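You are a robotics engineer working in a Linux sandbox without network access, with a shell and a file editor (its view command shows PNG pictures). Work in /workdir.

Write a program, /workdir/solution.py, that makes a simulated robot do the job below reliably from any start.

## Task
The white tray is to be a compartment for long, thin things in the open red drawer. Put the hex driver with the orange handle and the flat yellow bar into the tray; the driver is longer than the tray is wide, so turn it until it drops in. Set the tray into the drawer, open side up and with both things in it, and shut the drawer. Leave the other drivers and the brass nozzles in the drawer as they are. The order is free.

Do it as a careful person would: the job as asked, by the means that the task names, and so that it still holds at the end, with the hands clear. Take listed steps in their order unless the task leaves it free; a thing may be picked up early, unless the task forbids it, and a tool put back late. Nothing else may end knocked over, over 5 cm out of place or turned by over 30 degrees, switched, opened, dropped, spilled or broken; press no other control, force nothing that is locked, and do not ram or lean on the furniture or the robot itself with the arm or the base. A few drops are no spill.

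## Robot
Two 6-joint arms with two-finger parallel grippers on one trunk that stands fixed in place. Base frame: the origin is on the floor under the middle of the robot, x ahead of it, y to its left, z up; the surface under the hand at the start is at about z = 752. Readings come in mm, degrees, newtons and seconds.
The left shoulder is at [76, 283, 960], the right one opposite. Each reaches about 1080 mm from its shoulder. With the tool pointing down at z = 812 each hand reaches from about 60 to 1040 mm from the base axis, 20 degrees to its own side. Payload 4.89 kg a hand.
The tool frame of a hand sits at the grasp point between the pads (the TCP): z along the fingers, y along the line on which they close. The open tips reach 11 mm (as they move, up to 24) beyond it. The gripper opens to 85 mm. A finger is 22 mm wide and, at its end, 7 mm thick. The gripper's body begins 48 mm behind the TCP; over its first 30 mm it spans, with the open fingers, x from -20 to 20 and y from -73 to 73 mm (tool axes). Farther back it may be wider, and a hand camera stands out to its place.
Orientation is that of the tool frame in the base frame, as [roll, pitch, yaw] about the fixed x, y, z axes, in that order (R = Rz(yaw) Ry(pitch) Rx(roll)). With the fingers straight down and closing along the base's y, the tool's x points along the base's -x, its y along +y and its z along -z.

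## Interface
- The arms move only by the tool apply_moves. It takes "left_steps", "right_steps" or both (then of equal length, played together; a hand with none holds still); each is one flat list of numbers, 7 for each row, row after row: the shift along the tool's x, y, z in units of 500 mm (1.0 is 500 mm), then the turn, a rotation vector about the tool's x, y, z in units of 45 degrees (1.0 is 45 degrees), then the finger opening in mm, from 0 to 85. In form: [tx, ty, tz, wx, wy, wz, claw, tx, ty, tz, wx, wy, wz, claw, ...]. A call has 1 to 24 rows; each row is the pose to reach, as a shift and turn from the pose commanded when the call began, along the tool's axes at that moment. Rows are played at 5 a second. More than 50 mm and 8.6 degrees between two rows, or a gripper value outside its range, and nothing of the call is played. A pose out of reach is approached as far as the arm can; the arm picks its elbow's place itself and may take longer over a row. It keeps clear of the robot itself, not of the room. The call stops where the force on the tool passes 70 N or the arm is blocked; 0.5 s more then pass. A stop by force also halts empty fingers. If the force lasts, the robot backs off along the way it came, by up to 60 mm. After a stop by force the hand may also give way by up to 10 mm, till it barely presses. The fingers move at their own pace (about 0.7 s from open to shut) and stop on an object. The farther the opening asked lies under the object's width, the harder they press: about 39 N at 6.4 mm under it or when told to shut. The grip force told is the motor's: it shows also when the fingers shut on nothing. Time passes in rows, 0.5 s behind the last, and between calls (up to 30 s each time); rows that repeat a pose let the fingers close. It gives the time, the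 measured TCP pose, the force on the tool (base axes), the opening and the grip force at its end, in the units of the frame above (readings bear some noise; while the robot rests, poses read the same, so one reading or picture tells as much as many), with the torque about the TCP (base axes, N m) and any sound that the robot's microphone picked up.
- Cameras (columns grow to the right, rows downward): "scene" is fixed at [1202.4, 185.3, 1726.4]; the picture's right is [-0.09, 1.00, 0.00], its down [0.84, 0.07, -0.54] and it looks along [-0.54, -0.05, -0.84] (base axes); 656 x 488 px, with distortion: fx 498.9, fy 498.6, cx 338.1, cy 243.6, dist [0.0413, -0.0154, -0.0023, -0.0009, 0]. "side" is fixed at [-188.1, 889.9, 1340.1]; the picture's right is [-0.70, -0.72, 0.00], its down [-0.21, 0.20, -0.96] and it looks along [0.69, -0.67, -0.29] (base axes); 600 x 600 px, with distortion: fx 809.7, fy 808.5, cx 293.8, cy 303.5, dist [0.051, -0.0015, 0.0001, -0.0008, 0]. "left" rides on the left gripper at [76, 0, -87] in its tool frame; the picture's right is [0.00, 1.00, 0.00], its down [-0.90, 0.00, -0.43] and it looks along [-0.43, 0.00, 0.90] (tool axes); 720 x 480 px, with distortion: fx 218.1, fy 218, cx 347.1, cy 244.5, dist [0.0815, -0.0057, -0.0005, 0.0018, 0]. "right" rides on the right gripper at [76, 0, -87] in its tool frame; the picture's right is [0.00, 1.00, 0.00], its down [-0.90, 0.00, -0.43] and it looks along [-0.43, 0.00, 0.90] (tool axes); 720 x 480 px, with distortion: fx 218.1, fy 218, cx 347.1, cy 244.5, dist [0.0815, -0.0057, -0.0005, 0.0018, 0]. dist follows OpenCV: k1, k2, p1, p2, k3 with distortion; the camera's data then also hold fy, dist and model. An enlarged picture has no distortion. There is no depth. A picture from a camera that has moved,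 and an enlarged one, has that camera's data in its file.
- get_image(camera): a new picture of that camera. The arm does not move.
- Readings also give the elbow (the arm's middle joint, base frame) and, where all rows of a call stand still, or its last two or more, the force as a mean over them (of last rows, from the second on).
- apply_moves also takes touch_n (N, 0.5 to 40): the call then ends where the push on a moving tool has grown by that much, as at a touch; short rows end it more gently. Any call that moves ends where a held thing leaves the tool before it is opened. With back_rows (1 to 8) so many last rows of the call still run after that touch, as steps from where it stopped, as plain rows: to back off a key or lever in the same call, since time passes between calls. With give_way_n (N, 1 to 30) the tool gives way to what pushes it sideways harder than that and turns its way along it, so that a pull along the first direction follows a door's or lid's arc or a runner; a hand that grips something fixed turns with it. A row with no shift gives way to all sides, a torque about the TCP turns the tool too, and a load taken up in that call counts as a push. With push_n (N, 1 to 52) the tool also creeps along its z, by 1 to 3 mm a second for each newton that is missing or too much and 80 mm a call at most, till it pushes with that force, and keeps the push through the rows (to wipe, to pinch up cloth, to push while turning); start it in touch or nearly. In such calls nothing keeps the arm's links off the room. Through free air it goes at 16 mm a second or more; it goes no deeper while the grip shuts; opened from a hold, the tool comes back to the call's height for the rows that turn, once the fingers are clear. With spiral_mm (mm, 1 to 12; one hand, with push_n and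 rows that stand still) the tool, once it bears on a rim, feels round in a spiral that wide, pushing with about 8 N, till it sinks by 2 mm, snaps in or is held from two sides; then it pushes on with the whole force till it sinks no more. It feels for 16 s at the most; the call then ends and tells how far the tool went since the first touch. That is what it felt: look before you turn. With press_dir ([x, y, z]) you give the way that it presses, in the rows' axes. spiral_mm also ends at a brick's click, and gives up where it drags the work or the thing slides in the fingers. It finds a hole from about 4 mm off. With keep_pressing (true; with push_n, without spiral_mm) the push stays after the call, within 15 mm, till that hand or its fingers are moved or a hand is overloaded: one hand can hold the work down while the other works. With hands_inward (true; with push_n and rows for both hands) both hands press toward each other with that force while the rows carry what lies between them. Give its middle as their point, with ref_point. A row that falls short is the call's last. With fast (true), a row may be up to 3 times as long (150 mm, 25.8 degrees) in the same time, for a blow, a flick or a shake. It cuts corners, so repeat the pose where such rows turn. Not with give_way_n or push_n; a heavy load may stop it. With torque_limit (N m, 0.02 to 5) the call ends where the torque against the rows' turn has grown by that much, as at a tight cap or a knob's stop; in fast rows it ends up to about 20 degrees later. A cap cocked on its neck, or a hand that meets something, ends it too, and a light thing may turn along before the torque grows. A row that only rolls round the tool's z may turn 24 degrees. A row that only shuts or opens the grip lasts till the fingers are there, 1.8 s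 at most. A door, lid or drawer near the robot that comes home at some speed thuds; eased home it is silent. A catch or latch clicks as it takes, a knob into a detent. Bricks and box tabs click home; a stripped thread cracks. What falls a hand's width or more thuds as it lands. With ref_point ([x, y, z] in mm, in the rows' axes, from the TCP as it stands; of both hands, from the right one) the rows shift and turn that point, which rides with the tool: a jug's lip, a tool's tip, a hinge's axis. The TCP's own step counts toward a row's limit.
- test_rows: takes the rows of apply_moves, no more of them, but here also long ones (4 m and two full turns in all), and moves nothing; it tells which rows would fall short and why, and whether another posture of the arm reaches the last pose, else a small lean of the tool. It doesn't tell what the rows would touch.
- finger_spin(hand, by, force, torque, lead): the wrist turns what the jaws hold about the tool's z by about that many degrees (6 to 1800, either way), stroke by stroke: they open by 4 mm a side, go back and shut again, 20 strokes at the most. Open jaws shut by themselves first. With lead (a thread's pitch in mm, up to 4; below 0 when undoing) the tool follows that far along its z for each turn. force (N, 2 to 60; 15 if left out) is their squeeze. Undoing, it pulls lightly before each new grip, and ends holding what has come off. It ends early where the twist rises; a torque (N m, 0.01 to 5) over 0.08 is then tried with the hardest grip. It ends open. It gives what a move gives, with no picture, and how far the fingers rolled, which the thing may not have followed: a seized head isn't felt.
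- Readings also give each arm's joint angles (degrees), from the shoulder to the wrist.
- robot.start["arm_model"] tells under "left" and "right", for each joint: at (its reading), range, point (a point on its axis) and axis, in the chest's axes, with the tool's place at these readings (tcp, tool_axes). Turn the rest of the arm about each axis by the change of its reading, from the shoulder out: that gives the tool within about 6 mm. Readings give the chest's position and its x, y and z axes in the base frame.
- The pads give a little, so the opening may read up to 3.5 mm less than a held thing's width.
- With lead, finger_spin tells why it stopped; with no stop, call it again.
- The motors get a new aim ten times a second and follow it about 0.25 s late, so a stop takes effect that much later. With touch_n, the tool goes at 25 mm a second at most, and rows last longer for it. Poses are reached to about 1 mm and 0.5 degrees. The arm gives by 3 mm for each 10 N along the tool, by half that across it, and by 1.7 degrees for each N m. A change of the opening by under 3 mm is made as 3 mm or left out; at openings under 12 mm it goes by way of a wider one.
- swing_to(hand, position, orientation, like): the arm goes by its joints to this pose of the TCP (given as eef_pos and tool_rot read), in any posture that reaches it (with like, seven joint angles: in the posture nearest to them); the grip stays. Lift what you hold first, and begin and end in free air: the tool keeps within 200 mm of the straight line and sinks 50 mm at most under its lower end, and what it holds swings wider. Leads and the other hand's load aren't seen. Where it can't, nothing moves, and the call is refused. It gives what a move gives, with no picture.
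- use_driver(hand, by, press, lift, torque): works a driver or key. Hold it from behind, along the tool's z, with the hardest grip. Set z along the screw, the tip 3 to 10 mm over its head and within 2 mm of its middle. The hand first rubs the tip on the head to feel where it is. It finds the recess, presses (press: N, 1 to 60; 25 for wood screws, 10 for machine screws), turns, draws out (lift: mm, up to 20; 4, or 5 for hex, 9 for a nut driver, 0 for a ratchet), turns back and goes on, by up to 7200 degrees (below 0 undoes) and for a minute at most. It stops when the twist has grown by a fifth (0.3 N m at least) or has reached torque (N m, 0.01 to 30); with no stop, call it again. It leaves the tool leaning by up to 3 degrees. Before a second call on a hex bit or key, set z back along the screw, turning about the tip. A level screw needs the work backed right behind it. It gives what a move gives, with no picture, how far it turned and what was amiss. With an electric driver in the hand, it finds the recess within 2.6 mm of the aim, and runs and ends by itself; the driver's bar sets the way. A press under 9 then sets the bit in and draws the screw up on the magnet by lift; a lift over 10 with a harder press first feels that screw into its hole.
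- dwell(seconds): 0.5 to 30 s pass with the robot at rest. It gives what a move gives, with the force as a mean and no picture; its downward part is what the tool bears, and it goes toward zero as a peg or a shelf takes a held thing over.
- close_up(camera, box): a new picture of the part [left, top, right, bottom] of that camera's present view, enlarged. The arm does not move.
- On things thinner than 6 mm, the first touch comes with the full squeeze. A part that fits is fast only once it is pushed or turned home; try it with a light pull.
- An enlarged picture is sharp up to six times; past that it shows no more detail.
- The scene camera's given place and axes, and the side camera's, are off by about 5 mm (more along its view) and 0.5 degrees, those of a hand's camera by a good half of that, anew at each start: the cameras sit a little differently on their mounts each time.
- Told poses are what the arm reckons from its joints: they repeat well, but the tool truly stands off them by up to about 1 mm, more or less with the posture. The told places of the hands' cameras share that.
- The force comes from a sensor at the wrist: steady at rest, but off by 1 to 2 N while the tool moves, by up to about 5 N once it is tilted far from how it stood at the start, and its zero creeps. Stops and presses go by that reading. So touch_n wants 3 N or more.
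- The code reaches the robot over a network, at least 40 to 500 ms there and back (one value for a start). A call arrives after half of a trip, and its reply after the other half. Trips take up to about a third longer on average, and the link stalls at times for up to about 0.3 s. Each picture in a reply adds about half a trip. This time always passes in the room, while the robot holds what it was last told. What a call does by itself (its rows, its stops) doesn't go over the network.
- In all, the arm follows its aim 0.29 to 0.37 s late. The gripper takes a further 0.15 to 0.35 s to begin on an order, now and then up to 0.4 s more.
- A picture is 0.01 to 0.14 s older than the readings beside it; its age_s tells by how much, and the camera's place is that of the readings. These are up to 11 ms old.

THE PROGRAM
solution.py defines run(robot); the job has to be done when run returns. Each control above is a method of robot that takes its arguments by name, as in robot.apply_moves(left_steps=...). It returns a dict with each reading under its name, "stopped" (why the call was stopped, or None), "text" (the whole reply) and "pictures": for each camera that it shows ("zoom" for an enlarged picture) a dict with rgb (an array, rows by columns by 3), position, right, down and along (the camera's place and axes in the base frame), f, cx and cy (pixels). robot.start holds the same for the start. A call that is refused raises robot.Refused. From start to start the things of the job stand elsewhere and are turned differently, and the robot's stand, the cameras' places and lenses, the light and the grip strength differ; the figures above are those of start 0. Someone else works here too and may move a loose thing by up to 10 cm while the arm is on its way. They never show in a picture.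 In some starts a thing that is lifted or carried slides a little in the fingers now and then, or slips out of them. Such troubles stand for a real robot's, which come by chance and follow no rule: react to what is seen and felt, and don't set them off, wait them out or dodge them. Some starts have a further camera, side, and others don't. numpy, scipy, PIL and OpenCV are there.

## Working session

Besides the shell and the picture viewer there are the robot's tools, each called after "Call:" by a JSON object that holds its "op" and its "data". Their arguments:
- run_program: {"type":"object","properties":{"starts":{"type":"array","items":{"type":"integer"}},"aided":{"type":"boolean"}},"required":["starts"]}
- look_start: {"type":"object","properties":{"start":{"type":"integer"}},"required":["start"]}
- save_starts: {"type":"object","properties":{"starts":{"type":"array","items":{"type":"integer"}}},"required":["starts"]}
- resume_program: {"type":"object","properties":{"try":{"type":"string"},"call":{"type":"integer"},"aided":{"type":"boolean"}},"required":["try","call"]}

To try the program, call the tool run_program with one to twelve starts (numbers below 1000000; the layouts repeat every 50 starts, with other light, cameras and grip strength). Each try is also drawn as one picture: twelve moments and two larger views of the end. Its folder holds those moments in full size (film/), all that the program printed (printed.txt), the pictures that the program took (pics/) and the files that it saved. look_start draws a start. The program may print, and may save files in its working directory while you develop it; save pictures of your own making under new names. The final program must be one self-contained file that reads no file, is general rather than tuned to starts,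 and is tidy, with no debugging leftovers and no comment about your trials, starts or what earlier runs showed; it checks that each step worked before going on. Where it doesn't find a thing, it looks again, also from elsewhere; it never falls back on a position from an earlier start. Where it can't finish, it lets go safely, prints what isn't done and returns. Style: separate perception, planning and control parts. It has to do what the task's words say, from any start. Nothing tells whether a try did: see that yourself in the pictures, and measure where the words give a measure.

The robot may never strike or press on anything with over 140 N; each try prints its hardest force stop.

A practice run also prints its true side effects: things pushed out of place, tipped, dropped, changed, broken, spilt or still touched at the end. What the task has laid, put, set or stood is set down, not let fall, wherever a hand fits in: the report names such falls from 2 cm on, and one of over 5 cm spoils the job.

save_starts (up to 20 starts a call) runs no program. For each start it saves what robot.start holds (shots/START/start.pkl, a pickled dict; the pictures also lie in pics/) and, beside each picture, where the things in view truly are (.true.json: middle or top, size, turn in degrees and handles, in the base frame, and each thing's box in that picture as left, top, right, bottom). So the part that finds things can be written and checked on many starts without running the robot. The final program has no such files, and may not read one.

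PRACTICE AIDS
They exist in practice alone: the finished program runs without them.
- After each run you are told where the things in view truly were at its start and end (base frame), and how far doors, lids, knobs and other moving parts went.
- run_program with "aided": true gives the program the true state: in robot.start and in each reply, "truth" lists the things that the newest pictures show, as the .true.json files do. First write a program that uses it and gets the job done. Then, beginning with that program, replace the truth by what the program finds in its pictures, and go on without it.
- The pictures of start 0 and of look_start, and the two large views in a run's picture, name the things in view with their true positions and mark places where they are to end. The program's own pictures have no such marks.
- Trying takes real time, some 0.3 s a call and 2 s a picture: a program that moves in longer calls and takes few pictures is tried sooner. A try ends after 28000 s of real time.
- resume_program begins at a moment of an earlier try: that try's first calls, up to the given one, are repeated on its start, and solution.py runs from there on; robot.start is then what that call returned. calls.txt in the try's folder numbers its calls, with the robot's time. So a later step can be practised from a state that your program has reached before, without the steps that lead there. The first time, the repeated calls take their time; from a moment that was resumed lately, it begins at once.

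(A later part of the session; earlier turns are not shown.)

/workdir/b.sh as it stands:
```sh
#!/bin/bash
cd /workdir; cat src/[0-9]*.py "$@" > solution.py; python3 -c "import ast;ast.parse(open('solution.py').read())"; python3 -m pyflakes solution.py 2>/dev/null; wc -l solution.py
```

View /workdir/shots/43/pics/000_scene.png

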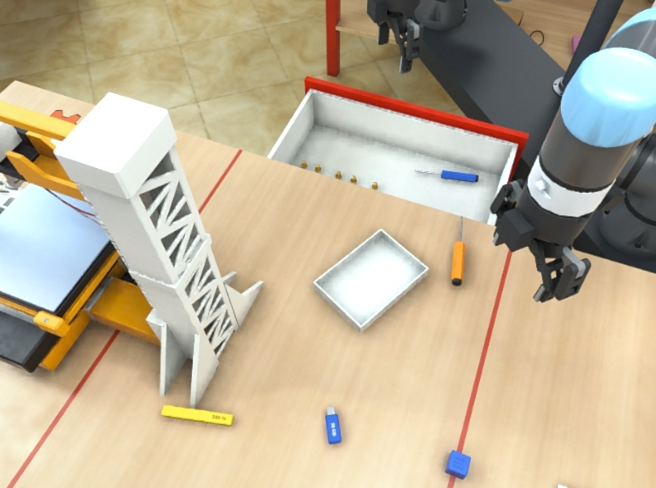

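```bash
cd /workdir; ./b.sh dev/spy.py; cd dev; export PYTHONPATH=.:$PYTHONPATH; nohup python fuzz.py 20006:20046 30000:30060 > /tmp/fz_a.txt 2>&1 &
cat /workdir/dev/spy.py
```

```text
2094 solution.py


# ---- development only ----
import time as _time
import pickle as _pk
import builtins as _bi
np.set_printoptions(suppress=True, precision=1, linewidth=200)
_truth = {}
_logf = open('log.txt', 'w')
def _log(*a): _bi.print(*a, file=_logf, flush=True)
_printed = [0]
def print(*a):
    _log(*a); _printed[0] += 1
    if _printed[0] < 6 or not a[0].startswith('Setback'): _bi.print(*a)
_names = {'sorting tray': TRAY, 'hex driver': DRIVER, 'test bar': BAR}
class _Spy:
    def __init__(s, robot): s._r = robot; s.n = 0; s.t = 0; s.keep(robot.start)
    def keep(s, r):
        s.t = r.get('time_s', s.t)
        t = r.get('truth'); t = t['things'] if isinstance(t, dict) else t
        if t and r.get('pictures'):
            _truth.clear()
            for x in t:
                if x['name'] in _names: _truth.setdefault(_names[x['name']], []).append(x)
    def __getattr__(s, a):
        f = getattr(s._r, a)
        if a in ('start', 'Refused'): return f
        def g(**k):
            r = f(**k); s.n += 1; s.keep(r)
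            if a == 'apply_moves':
                h = 'left' if 'left_steps' in k else 'right'
                ex = [l for l in r['text'].split('\n') if not l.startswith(('left', 'right', 'chest', 'time'))]
                ex = [e.replace('the force on the tool changed by as much as was asked; the commanded pose now li', 'TOUCH|').split('|')[0] for e in ex]
                if ex or 'push_n' in k: _log(f'   #{s.n} t{s.t} {h}', r[h + '_eef_pos'], 'F', r[h + '_contact_force'], 'gap', r[h + '_finger_gap'], [e[:140] for e in ex])
            return r
        return g
def _err(kind, pose):
    c = transform(pose, [(0, 0, kind.extent[5] / 2)])[0]
    o = f'{kind.name} {c} yaw {yaw_of(pose):.1f} tilt {tilt_of(pose):.1f}'
    if kind in _truth:
        x = min(_truth[kind], key=lambda x: np.linalg.norm(c - x['centre']))
        e = (c - x['centre']) @ pose[:3, :3]
        o += f"  ERR {e} yaw {wrap(yaw_of(pose) - x['yaw'], 360 if kind is DRIVER else 180):.1f} tt {x['tilt']}"
    return o
def _wrapf(name, after):
    f = globals()[name]
    def g(*a, **k):
        r = f(*a, **k); after(r, *a, **k); return r
    globals()[name] = g
_depth = [0]
_init = View.__init__
def _init2(s, picture): _init(s, picture); s.picture = picture
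View.__init__ = _init2
_count = [0]
def _world(world):
    return None if world is None else dict(bench=world.bench, drawer=world.drawer, things={k.name: p for k, p in world.things.items()}, clutter=world.clutter, contents=world.contents)
def _dump(what, view, world, kind, guess, r):
    _count[0] += 1
    if _count[0] > 70: return
    pic = dict(view.picture); pic['rgb'] = cv2.imencode('.png', pic['rgb'])[1]
    _pk.dump(dict(what=what, pic=pic, pose=view.pose, spheres=view.spheres, world=_world(world), kind=kind.name, guess=guess, ok=r is not None,
                  truth={k.name: v for k, v in _truth.items()}), open(f'd{_spy.n:03d}_{_count[0]:03d}_{what}_{kind.name}.pkl', 'wb'))
_wrapf('settle', lambda r, view, world, kind, guess, *a, **k: _depth[0] or _dump('settle', view, world, kind, guess, r))
_wrapf('see_in_hand', lambda r, view, kind, guess, *a: _dump('hand', view, None, kind, guess, r))
_search = search
def search(view, world, kind):
    _depth[0] += 1; r = _search(view, world, kind); _depth[0] -= 1; _dump('search', view, world, kind, None, r)
    _log(f'   #{_spy.n} search', kind.name + ' none' if r is None else _err(kind, r.pose) + f' sc {r.score:.2f} sh {r.share:.2f}'); return r
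_wrapf('settle', lambda r, view, world, kind, *a, **k: _depth[0] or _log(f'   #{_spy.n} settle', kind.name + ' none' if r is None else _err(kind, r.pose) + f' sc {r.score:.2f} sh {r.share:.2f}'))
_wrapf('see_in_hand', lambda r, view, kind, guess, *a: _log(f'   #{_spy.n} in hand', kind.name + ' none' if r is None else _err(kind, r) + f' moved {(inverse(guess) @ r)[:3, 3]}'))
_wrapf('camera_shift', lambda r, *a: _log(f'   #{_spy.n} shift', r))
_wrapf('find_drawer', lambda r, *a: _log(f'   #{_spy.n} drawer', None if r is None else (r[:2, 3], round(float(yaw_of(r)), 2))))
_wrapf('find_bench', lambda r, *a: _log(f'   #{_spy.n} bench', None if r is None else r[:2, 3]))
_wrapf('find_clutter', lambda r, v, w: _log('   clutter', [(*(inverse(w.bench) @ p)[:2, 3].astype(int).tolist(), int(b[1]), int(b[3])) for p, b in r]))
_wrapf('find_contents', lambda r, v, w: _log('   contents', [(*(inverse(w.drawer) @ p)[:2, 3].astype(int).tolist(), int(yaw_of(p)), int(b[1]), int(b[3])) for p, b in r]))
def _desc(m, world, arms):
    _pk.dump(_world(world), open(f'w{_spy.n:03d}.pkl', 'wb'))
    if not m: _log(f'MOVE #{_spy.n} none'); return
    g = m.grasp
    _log(f"MOVE #{_spy.n} t{_spy.t} {g.hand} {g.kind.name} -> {m.goal} tilt {np.degrees(np.arccos(-g.tool[2, 2])):.0f} skew {angle_between(g.tool, g.held):.0f} cant {np.degrees(np.arcsin(g.tool[2, 1])):.0f} at {(g.tool @ frame(z=24))[:2, 3].round(0)} open {g.opening:.0f} bal {int(g.balanced)} cost {g.cost:.0f}")
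_wrapf('plan_move', _desc)
_lower = Job.lower
def _lower2(s, hand, kind, goal, *a, **k):
    r = _lower(s, hand, kind, goal, *a, **k); _log(f'   #{_spy.n} lower', r, (s.body.pose(hand) - goal)[:3, 3]); return r
Job.lower = _lower2
_draw = Job.draw_out
def _draw2(s, move):
    _log('   draw from', s.world.things[move.grasp.kind][:3, 3], 'to', move.spots[0][0][:3, 3], 'contact', move.grasp.pick_pose(s.world)[:3, 3]); return _draw(s, move)
Job.draw_out = _draw2
_run = run
def run(robot):
    global _spy
    _spy = _Spy(robot); t = _time.process_time(); _run(_spy); print(f'calls {_spy.n} time {_spy.t} cpu {round(_time.process_time() - t)}')
```

Call:
{"op": "run_program", "data": {"starts": [43,93], "aided": true}}

```text
start 43: the program ran to its end; ended at 180 s after 90 calls; force stops 0; side effects: none; picture: runs/026_start43/film.png
truly, at the start (base frame, mm): hex driver middle [487.0, 372.0, 910.0], turned -124.0 degrees; white sorting tray top [664.0, 365.0, 903.0], turned -161.0 degrees; test bar middle [1012.0, 476.0, 905.0], turned 148.0 degrees; sorting tray middle [664.0, 365.0, 911.0], turned -161.0 degrees; inside of the third island drawer top [514.0, 114.0, 752.0], turned -45.0 degrees; third island drawer middle [473.0, 72.0, 784.0], slid to 300.0 (shut 0.0, open 312.0); printed cube middle [685.0, 698.0, 914.0], turned 45.0 degrees; brass nozzle middle [501.0, 62.0, 762.0], turned -52.0 degrees; brass nozzle middle [539.0, 25.0, 762.0], turned -31.0 degrees; brass nozzle middle [566.0, -3.0, 762.0], turned -39.0 degrees; printed cube middle [692.0, 790.0, 914.0], turned 70.0 degrees; memory stick middle [827.0, 573.0, 905.0], turned 75.0 degrees; brass nozzle middle [603.0, -43.0, 762.0], turned -59.0 degrees; hex driver middle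 [331.0, 101.0, 762.0], turned -33.0 degrees; brass nozzle middle [630.0, -68.0, 762.0], turned -32.0 degrees; gear board middle [543.0, 854.0, 913.0], turned 135.0 degrees
truly, at the end (base frame, mm): hex driver middle [610.0, 359.0, 765.0], turned 148.0 degrees; test bar middle [631.0, 394.0, 760.0], turned 147.0 degrees; sorting tray middle [620.0, 372.0, 763.0], turned 147.0 degrees; third island drawer middle [685.0, 284.0, 784.0], slid to -0.0 (shut 0.0, open 312.0)
truly, parts that move: third island drawer slides from 0 (shut) to 312 (open) mm: 300 at the start, -0 to 300 on the way, -0 at the end; second island drawer slides from 0 (shut) to 312 (open) mm: 0 at the start, 0 to 0 on the way, 0 at the end; white printer model dial turns from 0 (shut) to 60 (open) degrees: -0 at the start, -0 to -0 on the way, -0 at the end; white printer gantry slides from -100 (shut) to 10 (open) mm: -0 at the start, -0 to -0 on the way, -0 at the end; white printer print head slides from -90 (shut) to 90 (open) mm: 0 at the start, 0 to 0 on the way, 0 at the end; white printer bed carriage slides from -50 (shut) to 30 (open) mm: -0 at the start, -0 to -0 on the way, -0 at the end; third pull-out board slides from 0 (shut) to 300 (open) mm: 0 at the start, 0 to 0 on the way, 0 at the end
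Setback: the left hand did not get through (stopped in row 15 (left hand): the arm was blocked (upper arm on something outside); the commanded pose is now the measured one).
Setback: the left hand did not get through (stopped in row 3 (left hand): the arm was blocked; the commanded pose is now the measured one).
Setback: the fingers missed the driver.
Done: both things lie in the tray, the tray is in the drawer, and the drawer is shut.
calls 90 time 179.7 cpu 26

start 93: the program ran to its end; ended at 127 s after 114 calls; force stops 0; side effects: none; picture: runs/026_start93/film.png
truly, at the start (base frame, mm): hex driver middle [487.0, 372.0, 910.0], turned -124.0 degrees; white sorting tray top [664.0, 365.0, 903.0], turned -161.0 degrees; test bar middle [1012.0, 476.0, 905.0], turned 148.0 degrees; sorting tray middle [664.0, 365.0, 911.0], turned -161.0 degrees; inside of the third island drawer top [514.0, 114.0, 752.0], turned -45.0 degrees; third island drawer middle [473.0, 72.0, 784.0], slid to 300.0 (shut 0.0, open 312.0); printed cube middle [685.0, 698.0, 914.0], turned 45.0 degrees; brass nozzle middle [539.0, 25.0, 762.0], turned -31.0 degrees; brass nozzle middle [501.0, 62.0, 762.0], turned -52.0 degrees; brass nozzle middle [566.0, -3.0, 762.0], turned -39.0 degrees; brass nozzle middle [603.0, -43.0, 762.0], turned -59.0 degrees; memory stick middle [827.0, 573.0, 905.0], turned 75.0 degrees; brass nozzle middle [630.0, -68.0, 762.0], turned -32.0 degrees; printed cube middle [692.0, 790.0, 914.0], turned 70.0 degrees
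truly, at the end (base frame, mm): hex driver middle [487.0, 372.0, 910.0], turned -124.0 degrees; white sorting tray top [664.0, 365.0, 903.0], turned -161.0 degrees; test bar middle [1012.0, 476.0, 905.0], turned 148.0 degrees; sorting tray middle [664.0, 365.0, 911.0], turned -161.0 degrees; inside of the third island drawer top [514.0, 114.0, 752.0], turned -45.0 degrees; third island drawer middle [473.0, 72.0, 784.0], slid to 300.0 (shut 0.0, open 312.0); glue stick middle [311.0, 877.0, 948.0], turned 45.0 degrees; brass nozzle middle [501.0, 62.0, 762.0], turned -52.0 degrees; brass nozzle middle [539.0, 25.0, 762.0], turned -31.0 degrees; brass nozzle middle [566.0, -3.0, 762.0], turned -39.0 degrees; brass nozzle middle [603.0, -43.0, 762.0], turned -59.0 degrees; hex driver middle [470.0, 232.0, 762.0], turned -32.0 degrees; hex driver middle [331.0, 101.0, 762.0], turned -33.0 degrees; brass nozzle middle [630.0, -68.0, 762.0], turned -32.0 degrees; arm cell tall upper arm middle [265.0, 1203.0, 1144.0], turned to 0.0 degrees (shut -5.0, open 45.0)
truly, parts that move: third island drawer slides from 0 (shut) to 312 (open) mm: 300 at the start, 300 to 300 on the way, 300 at the end; white printer model dial turns from 0 (shut) to 60 (open) degrees: -0 at the start, -0 to -0 on the way, -0 at the end; white printer gantry slides from -100 (shut) to 10 (open) mm: -0 at the start, -0 to -0 on the way, -0 at the end; white printer bed carriage slides from -50 (shut) to 30 (open) mm: -0 at the start, -0 to -0 on the way, -0 at the end; third pull-out board slides from 0 (shut) to 300 (open) mm: 0 at the start, 0 to 0 on the way, 0 at the end; second island drawer slides from 0 (shut) to 312 (open) mm: 0 at the start, 0 to 0 on the way, 0 at the end; second pull-out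 board slides from 0 (shut) to 300 (open) mm: 0 at the start, 0 to 0 on the way, 0 at the end; arm cell tall upper arm turns from -5 (shut) to 45 (open) degrees: 0 at the start, 0 to 0 on the way, 0 at the end
Setback: the right hand did not get through (stopped in row 2 (left hand): the arm was blocked (upper arm on something outside); the commanded pose is now the measured one).
Setback: the right hand did not get through (stopped in row 11 (left hand): the arm was blocked (upper arm on something outside); the commanded pose is now the measured one).
Setback: the right hand did not get through (stopped in row 2 (left hand): the arm was blocked (upper arm on something outside); the commanded pose is now the measured one).
Setback: the right hand did not get through (stopped in row 2 (left hand): the arm was blocked (upper arm on something outside); the commanded pose is now the measured one).
Setback: the right hand did not get through (stopped in row 2 (left hand): the arm was blocked (upper arm on something outside); the commanded pose is now the measured one).
Gave up: too many steps have failed. Not done: the driver is not in the tray; the bar is not in the tray; the tray is not in the drawer; the drawer is not shut.
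Not parked: the right hand did not get through (stopped in row 2 (left hand): the arm was blocked (upper arm on something outside); the commanded pose is now the measured one).
calls 114 time 127.4 cpu 24
```

```bash
cd /workdir/runs; cat 026_start43/log.txt | cut -c1-260; echo; head -40 026_start93/log.txt | cut -c1-260; ls 026_start93 026_start93/film; head -30 026_start93/calls.txt | cut -c1-200
```

```text
   #0 shift None
   #0 shift [ 0.1  2.6 -4.2]
   #0 drawer (array([367.1, -43.6]), 44.58)
   #0 bench [579.4 165.6]
   #1 t4.5 left [39.7, 822.0, 1150.9] F [0.6, -0.9, -0.7] gap 85.2 ['the left upper arm leant on something, up to 28 N', 'stops so far: 1', 'stopped in row 15 (left hand): the arm was blocked (upper arm on something outside); the commanded pose is now the meas
Setback: the left hand did not get through (stopped in row 15 (left hand): the arm was blocked (upper arm on something outside); the commanded pose is now the measured one).
   #3 shift None
   #4 shift None
   #5 drawer (array([367. , -43.8]), 44.6)
   #5 bench [582.  168.3]
   #6 t8.6 right [561.6, 63.0, 1152.4] F [0.2, 0.2, 0.1] gap 85.2 ['the left upper arm leant on something, up to 31 N', 'hardest press of base, trunk or arm so far: 31 N', 'stops so far: 1']
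   #7 shift [ 3.1 -0.7 -1. ]
   #7 drawer (array([362.3, -43.5]), 44.47)
   #7 drawer (array([365.3, -43.7]), 44.56)
   #7 bench [579.1 166.8]
   contents [(76, 126, -34, 77, 10), (267, 121, -32, 77, 10), (169, -21, 134, 5, 5), (170, -74, 134, 6, 5), (169, -112, -135, 6, 5), (168, -165, 134, 6, 6), (169, -202, 134, 6, 5)]
   #8 t14.5 right [324.2, -735.2, 1150.1] F [-0.2, 0.4, -0.5] gap 85.2 ['the left upper arm leant on something, up to 58 N', 'hardest press of base, trunk or arm so far: 58 N', 'stops so far: 1']
   #9 t15.7 left [50.0, 816.5, 1150.7] F [0.3, 0.1, -0.1] gap 85.2 ['the left upper arm leant on something, up to 35 N', 'hardest press of base, trunk or arm so far: 58 N', 'stops so far: 2', 'stopped in row 3 (left hand): the arm was blocked; the commanded po
Setback: the left hand did not get through (stopped in row 3 (left hand): the arm was blocked; the commanded pose is now the measured one).
   #11 shift None
   #12 shift [ 0.3  2.3 -4. ]
   #13 drawer (array([365.5, -41. ]), 45.09)
   #13 bench [580.8 175. ]
   #14 t20.6 left [402.5, 499.5, 1167.2] F [-0.1, -1.0, 0.1] gap 85.2 ['the left upper arm leant on something, up to 10 N', 'hardest press of base, trunk or arm so far: 58 N', 'stops so far: 2']
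   #15 t23.8 left [561.5, 69.2, 1154.0] F [0.5, 0.3, 0.7] gap 85.2 ['hardest press of base, trunk or arm so far: 58 N', 'stops so far: 2']
   #16 shift None
   #16 drawer (array([362.8, -43.8]), 45.0)
   #16 drawer (array([363. , -43.6]), 45.01)
   #16 bench [574.4 167.9]
   contents [(78, 124, -33, 77, 10), (269, 119, -31, 77, 10), (170, -24, 135, 6, 6), (172, -76, 135, 6, 6), (172, -114, 135, 7, 6), (169, -168, 135, 7, 7), (171, -205, 135, 8, 7)]
   #17 t27.7 left [597.3, 461.8, 1201.3] F [0.4, -0.4, 0.7] gap 85.2 ['hardest press of base, trunk or arm so far: 58 N', 'stops so far: 2']
   #18 shift [ 0.3  2.2 -4.1]
   #18 search tray [664.7 363.9 911. ] yaw -160.6 tilt 0.0  ERR [-0.3  1.3  0. ] yaw 0.4 tt 0 sc 1.00 sh 1.00
   #19 settle tray [664.6 365.9 911. ] yaw -160.4 tilt 0.0  ERR [-0.8 -0.7  0. ] yaw 0.6 tt 0 sc 1.00 sh 1.00
   #19 search driver [486.6 372.4 910. ] yaw -124.3 tilt 0.0  ERR [-0.1 -0.6  0. ] yaw -0.3 tt 0 sc 1.00 sh 1.00
   #20 settle driver [487.  372.1 910. ] yaw -124.2 tilt 0.0  ERR [-0.1 -0.   0. ] yaw -0.2 tt 0 sc 0.99 sh 1.00
   #20 search bar none
   #21 t35.2 left [783.6, 278.0, 1199.5] F [-0.1, 0.3, 1.0] gap 85.2 ['hardest press of base, trunk or arm so far: 58 N', 'stops so far: 2']
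   #22 shift [-0.5  1.9 -4. ]
   #22 search tray [666.5 366.2 911. ] yaw -160.5 tilt 0.0  ERR [-2.8 -0.3  0. ] yaw 0.5 tt 0 sc 1.00 sh 0.91
   #22 search driver [490.  371.6 910. ] yaw -124.5 tilt 0.0  ERR [-1.4  2.7  0. ] yaw -0.5 tt 0 sc 0.98 sh 1.00
   #22 search bar none
   #23 search bar [1022.6  477.1  905. ] yaw 148.1 tilt 0.0  ERR [-8.4 -6.5  0. ] yaw 0.1 tt 0 sc 1.00 sh 1.00
   #24 t43.0 left [957.6, 512.8, 1016.3] F [-0.6, 0.2, 0.2] gap 85.2 ['hardest press of base, trunk or arm so far: 58 N', 'stops so far: 2']
   #25 shift [-0.2  1.7 -4.1]
   #25 search bar [1012.3  477.7  905. ] yaw 148.2 tilt 0.0  ERR [ 0.7 -1.6  0. ] yaw 0.2 tt 0 sc 1.00 sh 1.00
   #26 settle bar [1011.9  477.7  905. ] yaw 148.2 tilt 0.0  ERR [ 0.9 -1.4  0. ] yaw 0.2 tt 0 sc 1.00 sh 1.00
   clutter [(588, 562, 26, 25), (465, 511, 69, 39), (578, 457, 21, 20), (534, 362, 27, 16), (462, 302, 23, 16), (472, 110, 25, 12)]
MOVE #26 t43.0 left driver -> tray tilt 0 skew 0 cant 0 at [-24.   0.] open 37 bal 1 cost 0
   #27 t49.9 left [500.0, 392.9, 985.4] F [0.5, -0.3, 0.0] gap 36.7 ['hardest press of base, trunk or arm so far: 58 N', 'stops so far: 2']
   #28 settle driver [488.3 372.1 910. ] yaw -124.1 tilt 0.0  ERR [-0.8  1.   0. ] yaw -0.1 tt 0 sc 0.96 sh 1.00
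   #29 t51.5 left [502.1, 391.3, 965.4] F [-0.1, -0.2, 0.4] gap 36.7 ['hardest press of base, trunk or arm so far: 58 N', 'stops so far: 2']
   #30 t53.9 left [501.7, 392.2, 925.4] F [-0.2, -0.2, 0.6] gap 36.7 ['hardest press of base, trunk or arm so far: 58 N', 'stops so far: 2']
   #31 t55.7 left [501.7, 392.2, 925.3] F [-0.5, -0.3, 0.9] gap 3.6 ['hardest press of base, trunk or arm so far: 58 N', 'stops so far: 2']
   #32 t56.9 left [502.1, 392.0, 925.1] F [0.5, -0.4, 0.7] gap 3.6 ['hardest press of base, trunk or arm so far: 58 N', 'stops so far: 2', 'stopped in row 1 (left hand): TOUCH']
   #33 t58.5 left [502.0, 392.0, 925.1] F [0.3, -0.2, 0.4] gap 36.7 ['hardest press of base, trunk or arm so far: 58 N', 'stops so far: 2']
   #34 t60.3 left [501.3, 392.1, 985.2] F [0.7, -0.3, -0.3] gap 36.7 ['hardest press of base, trunk or arm so far: 58 N', 'stops so far: 2']
Setback: the fingers missed the driver.
   #35 t63.2 left [564.8, 372.6, 1071.4] F [1.4, -0.6, 0.2] gap 85.2 ['hardest press of base, trunk or arm so far: 58 N', 'stops so far: 2']
   #36 shift [-0.   2.5 -4.1]
   #36 search driver [528.3 431.3 910. ] yaw -123.9 tilt 0.0  ERR [-0.4  0.1  0. ] yaw 0.1 tt 0 sc 0.99 sh 1.00
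   #37 settle driver [528.3 431.3 910. ] yaw -124.0 tilt 0.0  ERR [-0.4  0.1  0. ] yaw 0.0 tt 0 sc 0.98 sh 1.00
MOVE #37 t63.2 left driver -> tray tilt 0 skew 0 cant 0 at [-24.   0.] open 37 bal 1 cost 0
   #38 t68.9 left [541.3, 451.4, 985.5] F [-0.1, -0.4, 0.2] gap 36.7 ['hardest press of base, trunk or arm so far: 58 N', 'stops so far: 2']
   #39 settle driver [528.5 431.5 910. ] yaw -123.9 tilt 0.0  ERR [-0.7  0.1  0. ] yaw 0.1 tt 0 sc 0.96 sh 1.00
   #40 t70.4 left [541.7, 451.3, 964.9] F [0.0, -0.3, -0.1] gap 36.7 ['hardest press of base, trunk or arm so far: 58 N', 'stops so far: 2']
   #41 t72.9 left [542.4, 451.2, 925.7] F [-0.2, 0.0, 0.2] gap 36.7 ['hardest press of base, trunk or arm so far: 58 N', 'stops so far: 2']
   #42 t74.8 left [542.5, 451.2, 925.9] F [0.0, -0.3, 0.6] gap 19.2 ['hardest press of base, trunk or arm so far: 58 N', 'stops so far: 2']
   #43 t76.4 left [542.6, 451.3, 961.2] F [0.5, 0.1, -0.5] gap 19.2 ['hardest press of base, trunk or arm so far: 58 N', 'stops so far: 2']
   #44 in hand driver [529.7 431.6 945.4] yaw -123.4 tilt 0.9  ERR [-2.3  0.6 -0.5] yaw -0.4 tt 0 moved [-0.4  0.2 -0.1]
   #45 t78.9 left [691.7, 356.9, 965.5] F [-0.3, -0.5, -0.6] gap 19.2 ['hardest press of base, trunk or arm so far: 58 N', 'stops so far: 2']
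   #46 in hand driver [670.6 349.3 948.5] yaw -160.6 tilt 0.5  ERR [-2.9 -0.4 -0.5] yaw 0.4 tt 1 moved [-0.9  0.  -0.8]
   #46 settle tray [664.8 366.1 911. ] yaw -160.5 tilt 0.0  ERR [-1.1 -0.8  0. ] yaw 0.5 tt 0 sc 0.99 sh 0.70
   #47 t80.6 left [692.3, 358.0, 965.3] F [0.1, -0.4, -0.1] gap 19.2 ['hardest press of base, trunk or arm so far: 58 N', 'stops so far: 2']
   #48 t83.2 left [691.5, 358.5, 928.6] F [-0.2, -0.1, 1.2] gap 19.2 ['hardest press of base, trunk or arm so far: 58 N', 'stops so far: 2', 'stopped in row 3 (left hand): TOUCH']
   #48 lower True [-0.2  0.7 -1.2]
   #49 t84.9 left [691.4, 358.5, 928.7] F [-0.4, -0.1, 0.0] gap 27.6 ['hardest press of base, trunk or arm so far: 58 N', 'stops so far: 2']
   #50 t86.7 left [690.9, 357.7, 988.7] F [0.0, 0.3, -0.4] gap 27.6 ['hardest press of base, trunk or arm so far: 58 N', 'stops so far: 2']
   #51 settle tray [665.1 366.2 911. ] yaw -160.5 tilt 0.0  ERR [-1.4 -0.7  0. ] yaw 0.5 tt 0 sc 1.00 sh 0.77
   #51 settle driver [669.1 350.4 913. ] yaw -160.2 tilt 0.0  ERR [-1.2 -0.   0. ] yaw -0.2 tt 0 sc 0.96 sh 1.00
MOVE #51 t86.7 left bar -> tray tilt 24 skew 0 cant 0 at [10.  0.] open 34 bal 1 cost 29
   #52 t91.5 left [973.8, 500.3, 983.8] F [-1.4, 0.1, -1.3] gap 33.6 ['hardest press of base, trunk or arm so far: 58 N', 'stops so far: 2']
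   #53 settle bar [1013.2  476.6  905. ] yaw 148.1 tilt 0.0  ERR [-0.7 -1.1  0. ] yaw 0.1 tt 0 sc 1.00 sh 1.00
   #54 t93.1 left [982.6, 495.9, 963.6] F [-0.8, -0.3, -0.2] gap 33.6 ['hardest press of base, trunk or arm so far: 58 N', 'stops so far: 2']
   #55 t95.5 left [995.9, 488.0, 927.6] F [-1.2, -0.4, -0.8] gap 33.6 ['hardest press of base, trunk or arm so far: 58 N', 'stops so far: 2']
   #56 t97.5 left [995.4, 487.2, 927.6] F [-1.4, -0.3, -0.5] gap 16.1 ['hardest press of base, trunk or arm so far: 58 N', 'stops so far: 2']
   #57 t99.2 left [995.8, 487.5, 964.0] F [-1.1, 0.1, -0.6] gap 16.1 ['hardest press of base, trunk or arm so far: 58 N', 'stops so far: 2']
   #58 in hand bar [1013.5  476.9  941.6] yaw 148.1 tilt 0.4  ERR [-1.3 -0.7  0.6] yaw 0.1 tt 0 moved [-0.5 -0.4  0.7]
   #59 t103.8 left [638.0, 382.0, 966.7] F [0.1, 0.2, -1.4] gap 16.1 ['hardest press of base, trunk or arm so far: 58 N', 'stops so far: 2']
   #60 in hand bar [658.4 389.3 943.7] yaw -160.2 tilt 0.2  ERR [-3.6 -0.1 -0.3] yaw -0.2 tt 0 moved [-1.1  0.5 -0.6]
   #60 settle tray [665.2 365.9 911. ] yaw -160.6 tilt 0.0  ERR [-1.4 -0.4  0. ] yaw 0.4 tt 0 sc 1.00 sh 0.68
   #61 t105.6 left [636.0, 382.3, 967.6] F [-0.1, 0.2, -1.5] gap 16.1 ['hardest press of base, trunk or arm so far: 58 N', 'stops so far: 2']
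   #62 t108.2 left [636.7, 382.5, 930.6] F [-0.1, -0.1, 0.0] gap 16.1 ['hardest press of base, trunk or arm so far: 58 N', 'stops so far: 2', 'stopped in row 3 (left hand): TOUCH']
   #62 lower True [ 0.3  0.2 -0.5]
   #63 t109.8 left [636.7, 382.5, 930.6] F [-0.3, -0.2, -0.9] gap 23.5 ['hardest press of base, trunk or arm so far: 58 N', 'stops so far: 2']
   #64 t111.9 left [613.6, 374.9, 985.5] F [-0.4, -0.5, -1.1] gap 23.5 ['hardest press of base, trunk or arm so far: 58 N', 'stops so far: 2']
   #65 settle tray [665.2 365.8 911. ] yaw -160.6 tilt 0.0  ERR [-1.5 -0.4  0. ] yaw 0.4 tt 0 sc 1.00 sh 0.72
   #65 settle bar [656.1 389.1 908. ] yaw -160.8 tilt 0.0  ERR [-2.4 -0.3  0. ] yaw 0.2 tt 0 sc 1.00 sh 1.00
MOVE #65 t111.9 left tray -> drawer tilt 0 skew 0 cant 0 at [ 0. 58.] open 21 bal 1 cost 8
   #66 t117.1 left [684.5, 309.9, 988.6] F [-0.1, -0.4, -0.2] gap 20.9 ['hardest press of base, trunk or arm so far: 58 N', 'stops so far: 2']
   #67 settle tray [664.9 366.3 911. ] yaw -160.5 tilt 0.0  ERR [-1.3 -0.9  0. ] yaw 0.5 tt 0 sc 1.00 sh 0.78
   #67 settle driver [669.5 351.  913. ] yaw -160.4 tilt 0.0  ERR [-1.7 -0.4  0. ] yaw -0.4 tt 0 sc 0.96 sh 0.58
   #67 settle bar [654.7 389.4 908. ] yaw -160.4 tilt 0.0  ERR [-1.2 -1.1  0. ] yaw 0.6 tt 0 sc 0.85 sh 1.00
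   #68 t119.0 left [684.6, 311.1, 967.5] F [-0.5, -0.4, 0.4] gap 20.9 ['hardest press of base, trunk or arm so far: 58 N', 'stops so far: 2']
   #69 t121.4 left [684.2, 311.4, 928.9] F [0.0, 0.2, 0.1] gap 20.9 ['hardest press of base, trunk or arm so far: 58 N', 'stops so far: 2']
   #70 t123.0 left [684.2, 311.4, 928.9] F [-0.7, 0.2, 0.7] gap 2.9 ['hardest press of base, trunk or arm so far: 58 N', 'stops so far: 2']
   #71 t124.7 left [683.9, 311.5, 965.0] F [0.0, 0.2, -1.3] gap 2.9 ['hardest press of base, trunk or arm so far: 58 N', 'stops so far: 2']
   #72 in hand tray [664.4 366.4 946.3] yaw -160.3 tilt 0.4  ERR [-1.5  0.1  0.3] yaw -0.3 tt 1 moved [-0.3  0.1 -0.7]
   #73 t130.3 left [377.4, 112.7, 816.5] F [0.4, 0.0, -0.7] gap 2.9 ['hardest press of base, trunk or arm so far: 58 N', 'stops so far: 2']
   #74 in hand tray [409.7 161.6 798.3] yaw 146.6 tilt 0.4  ERR [-1.6 -0.5 -0.7] yaw -0.4 tt 1 moved [-0.5 -0.1 -0.1]
   #75 t132.2 left [378.0, 110.9, 817.4] F [0.4, 0.3, -1.1] gap 2.9 ['hardest press of base, trunk or arm so far: 58 N', 'stops so far: 2']
   #76 t134.8 left [377.9, 110.7, 780.5] F [-0.1, -0.2, 0.8] gap 2.9 ['hardest press of base, trunk or arm so far: 58 N', 'stops so far: 2', 'stopped in row 3 (left hand): TOUCH']
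   #76 lower True [ 0.2 -0.4 -0.9]
   #77 t136.5 left [377.8, 110.8, 780.5] F [-0.4, 0.4, 0.2] gap 13.9 ['hardest press of base, trunk or arm so far: 58 N', 'stops so far: 2']
   #78 t138.3 left [377.6, 110.8, 840.3] F [0.4, -0.7, -0.3] gap 13.9 ['hardest press of base, trunk or arm so far: 58 N', 'stops so far: 2']
   #79 settle tray [409.7 159.9 763. ] yaw 147.4 tilt 0.0  ERR [-1.5 -0.8  0. ] yaw 0.4 tt 0 sc 1.00 sh 0.78
   #79 settle driver [399.8 146.8 765. ] yaw 147.5 tilt 0.0  ERR [-1.6 -0.8  0. ] yaw -0.5 tt 0 sc 0.94 sh 0.60
   #79 settle bar [420.2 181.8 760. ] yaw 147.3 tilt 0.0  ERR [-1.2 -0.5  0. ] yaw 0.3 tt 0 sc 0.99 sh 1.00
   #80 t143.0 left [333.5, -72.6, 934.5] F [0.2, -0.3, -1.4] gap 0.0 ['hardest press of base, trunk or arm so far: 58 N', 'stops so far: 2']
   #81 t144.8 left [334.4, -73.0, 864.9] F [0.1, 0.1, -2.0] gap 0.0 ['hardest press of base, trunk or arm so far: 58 N', 'stops so far: 2']
   #82 t148.8 left [354.4, -51.7, 864.0] F [-1.5, -2.3, 0.6] gap 0.0 ['hardest press of base, trunk or arm so far: 58 N', 'stops so far: 2']
   #83 t153.9 left [422.0, 16.0, 864.3] F [-1.6, -2.9, -1.0] gap 0.0 ['hardest press of base, trunk or arm so far: 58 N', 'stops so far: 2']
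   #84 t158.5 left [484.4, 78.4, 864.0] F [-1.5, -2.5, -1.4] gap 0.0 ['hardest press of base, trunk or arm so far: 58 N', 'stops so far: 2']
   #85 t163.1 left [547.2, 140.4, 864.4] F [-2.4, -1.6, -1.1] gap 0.0 ['hardest press of base, trunk or arm so far: 58 N', 'stops so far: 2']
   #86 t168.6 left [562.0, 155.3, 864.5] F [-1.0, -3.0, -1.2] gap 0.0 ['hardest press of base, trunk or arm so far: 58 N', 'stops so far: 2']
   #87 t171.0 left [563.8, 157.1, 864.4] F [-0.9, -0.8, -1.0] gap 0.0 ['hardest press of base, trunk or arm so far: 58 N', 'stops so far: 2', 'stopped in row 9 (left hand): TOUCH']
   #88 t172.7 left [532.6, 126.6, 863.9] F [0.6, 0.6, -1.0] gap 0.0 ['hardest press of base, trunk or arm so far: 58 N', 'stops so far: 2']
Done: both things lie in the tray, the tray is in the drawer, and the drawer is shut.
   #89 t176.5 left [387.3, 512.1, 1049.8] F [0.1, 0.0, 0.4] gap 85.2 ['hardest press of base, trunk or arm so far: 58 N', 'stops so far: 2']
   #90 t179.7 left [23.7, 827.0, 1154.7] F [0.2, -0.2, 0.2] gap 85.2 ['the left upper arm leant on something, up to 53 N', 'hardest press of base, trunk or arm so far: 58 N', 'stops so far: 2']
calls 90 time 179.7 cpu 26

   #0 shift None
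   #0 shift [-3.4  0.2 -0.3]
   #0 drawer (array([360.2, -36.5]), 44.98)
   #0 bench [568.9 172.1]
   #3 shift None
   #3 drawer (array([363. , -42.1]), 44.87)
   #3 drawer (array([361.5, -39. ]), 44.93)
   #3 bench [571.  170.1]
   contents [(77, 120, -33, 77, 10), (268, 115, -31, 77, 10), (170, -26, 134, 5, 5), (170, -80, 134, 6, 5), (170, -118, 134, 5, 5), (169, -172, 134, 6, 5), (169, -208, 134, 6, 6)]
   #5 shift [-3.2  0.  -0.2]
   #5 search tray [664.2 363.8 911. ] yaw -160.7 tilt 0.0  ERR [0.2 1.2 0. ] yaw 0.3 tt 0 sc 1.00 sh 0.98
   #6 settle tray [664.5 365.7 911. ] yaw -160.6 tilt 0.0  ERR [-0.7 -0.5  0. ] yaw 0.4 tt 0 sc 1.00 sh 1.00
   #6 search driver [487.  372.6 910. ] yaw -124.4 tilt 0.0  ERR [-0.5 -0.3  0. ] yaw -0.4 tt 0 sc 0.98 sh 1.00
   #7 settle driver [487.3 372.4 910. ] yaw -124.3 tilt 0.0  ERR [-0.5  0.1  0. ] yaw -0.3 tt 0 sc 0.98 sh 1.00
   #7 search bar none
   #9 shift [-3.3 -0.2 -0.5]
   #9 search tray [663.7 366.7 911. ] yaw -160.7 tilt 0.0  ERR [-0.3 -1.7  0. ] yaw 0.3 tt 0 sc 1.00 sh 0.91
   #9 search driver [485.6 373.7 910. ] yaw -124.7 tilt 0.0  ERR [-0.6 -2.1  0. ] yaw -0.7 tt 0 sc 1.00 sh 1.00
   #9 search bar none
   #10 search bar none
   #11 shift None
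   #11 search bar none
   #12 shift [-3.2 -0.3 -0.3]
   #12 search bar none
   #13 search bar none
   #15 shift [-3.4  0.1 -0.5]
   #15 search bar none
   #17 shift [-3.8 -0.5 -0.4]
   #17 search bar none
   #20 shift [-2.6 -0.   0.1]
   #20 search bar none
   #23 shift [-3.4 -0.6 -0. ]
   #23 search bar none
   #24 t59.0 left [24.7, 828.4, 1151.5] F [-0.5, -0.6, -0.6] gap 85.1 ['the left upper arm leant on something, up to 57 N', 'hardest press of base, trunk or arm so far: 55 N']
   #25 t63.3 right [595.0, -403.5, 1110.1] F [-0.4, 0.1, 0.2] gap 85.1 ['the left upper arm leant on something, up to 61 N', 'hardest press of base, trunk or arm so far: 60 N']
   #26 t66.8 right [866.1, -74.2, 1069.9] F [-0.4, 0.4, 0.2] gap 85.1 ['the left upper arm leant on something, up to 63 N', 'hardest press of base, trunk or arm so far: 62 N']
   #27 shift [ 0.8 -2.9 -3.4]
   #27 search bar none
   #28 t68.6 right [861.3, -79.8, 1072.3] F [-0.3, 0.6, 0.8] gap 85.1 ['the left upper arm leant on something, up to 88 N', 'hardest press of base, trunk or arm so far: 83 N', 'stops so far: 1', 'stopped in row 2 (left hand): the arm was blocked (upper arm on 
Setback: the right hand did not get through (stopped in row 2 (left hand): the arm was blocked (upper arm on something outside); the commanded pose is now the measured one).
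026_start93:
calls.txt
d005_001_search_tray.pkl
d006_002_settle_tray.pkl
d006_003_search_driver.pkl
d007_004_settle_driver.pkl
d007_005_search_bar.pkl
d009_006_search_tray.pkl
d009_007_search_driver.pkl
d009_008_search_bar.pkl
d010_009_search_bar.pkl
d011_010_search_bar.pkl
d012_011_search_bar.pkl
d013_012_search_bar.pkl
d015_013_search_bar.pkl
d017_014_search_bar.pkl
d020_015_search_bar.pkl
d023_016_search_bar.pkl
d027_017_search_bar.pkl
film
film.png
log.txt
pics
printed.txt
solution.py

026_start93/film:
00_0s.png
01_20s.png
02_30s.png
03_49s.png
04_69s.png
05_75s.png
06_84s.png
07_89s.png
08_98s.png
09_107s.png
10_113s.png
11_127s.png
1 5.0 s apply_moves
2 8.2 s apply_moves
3 8.4 s get_image
4 12.2 s apply_moves
5 12.4 s get_image
6 13.8 s close_up
7 14.9 s close_up
8 19.6 s apply_moves
9 19.8 s get_image
10 22.2 s get_image
11 23.3 s get_image
12 24.0 s get_image
13 24.9 s get_image
14 29.6 s apply_moves
15 29.8 s get_image
16 34.4 s apply_moves
17 34.6 s get_image
18 39.3 s apply_moves
19 43.2 s apply_moves
20 43.4 s get_image
21 49.2 s apply_moves
22 54.0 s apply_moves
23 54.2 s get_image
24 59.0 s apply_moves
25 63.3 s apply_moves
26 66.8 s apply_moves
27 67.0 s get_image
28 68.6 s apply_moves
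29 68.8 s get_image
30 69.1 s get_image
```

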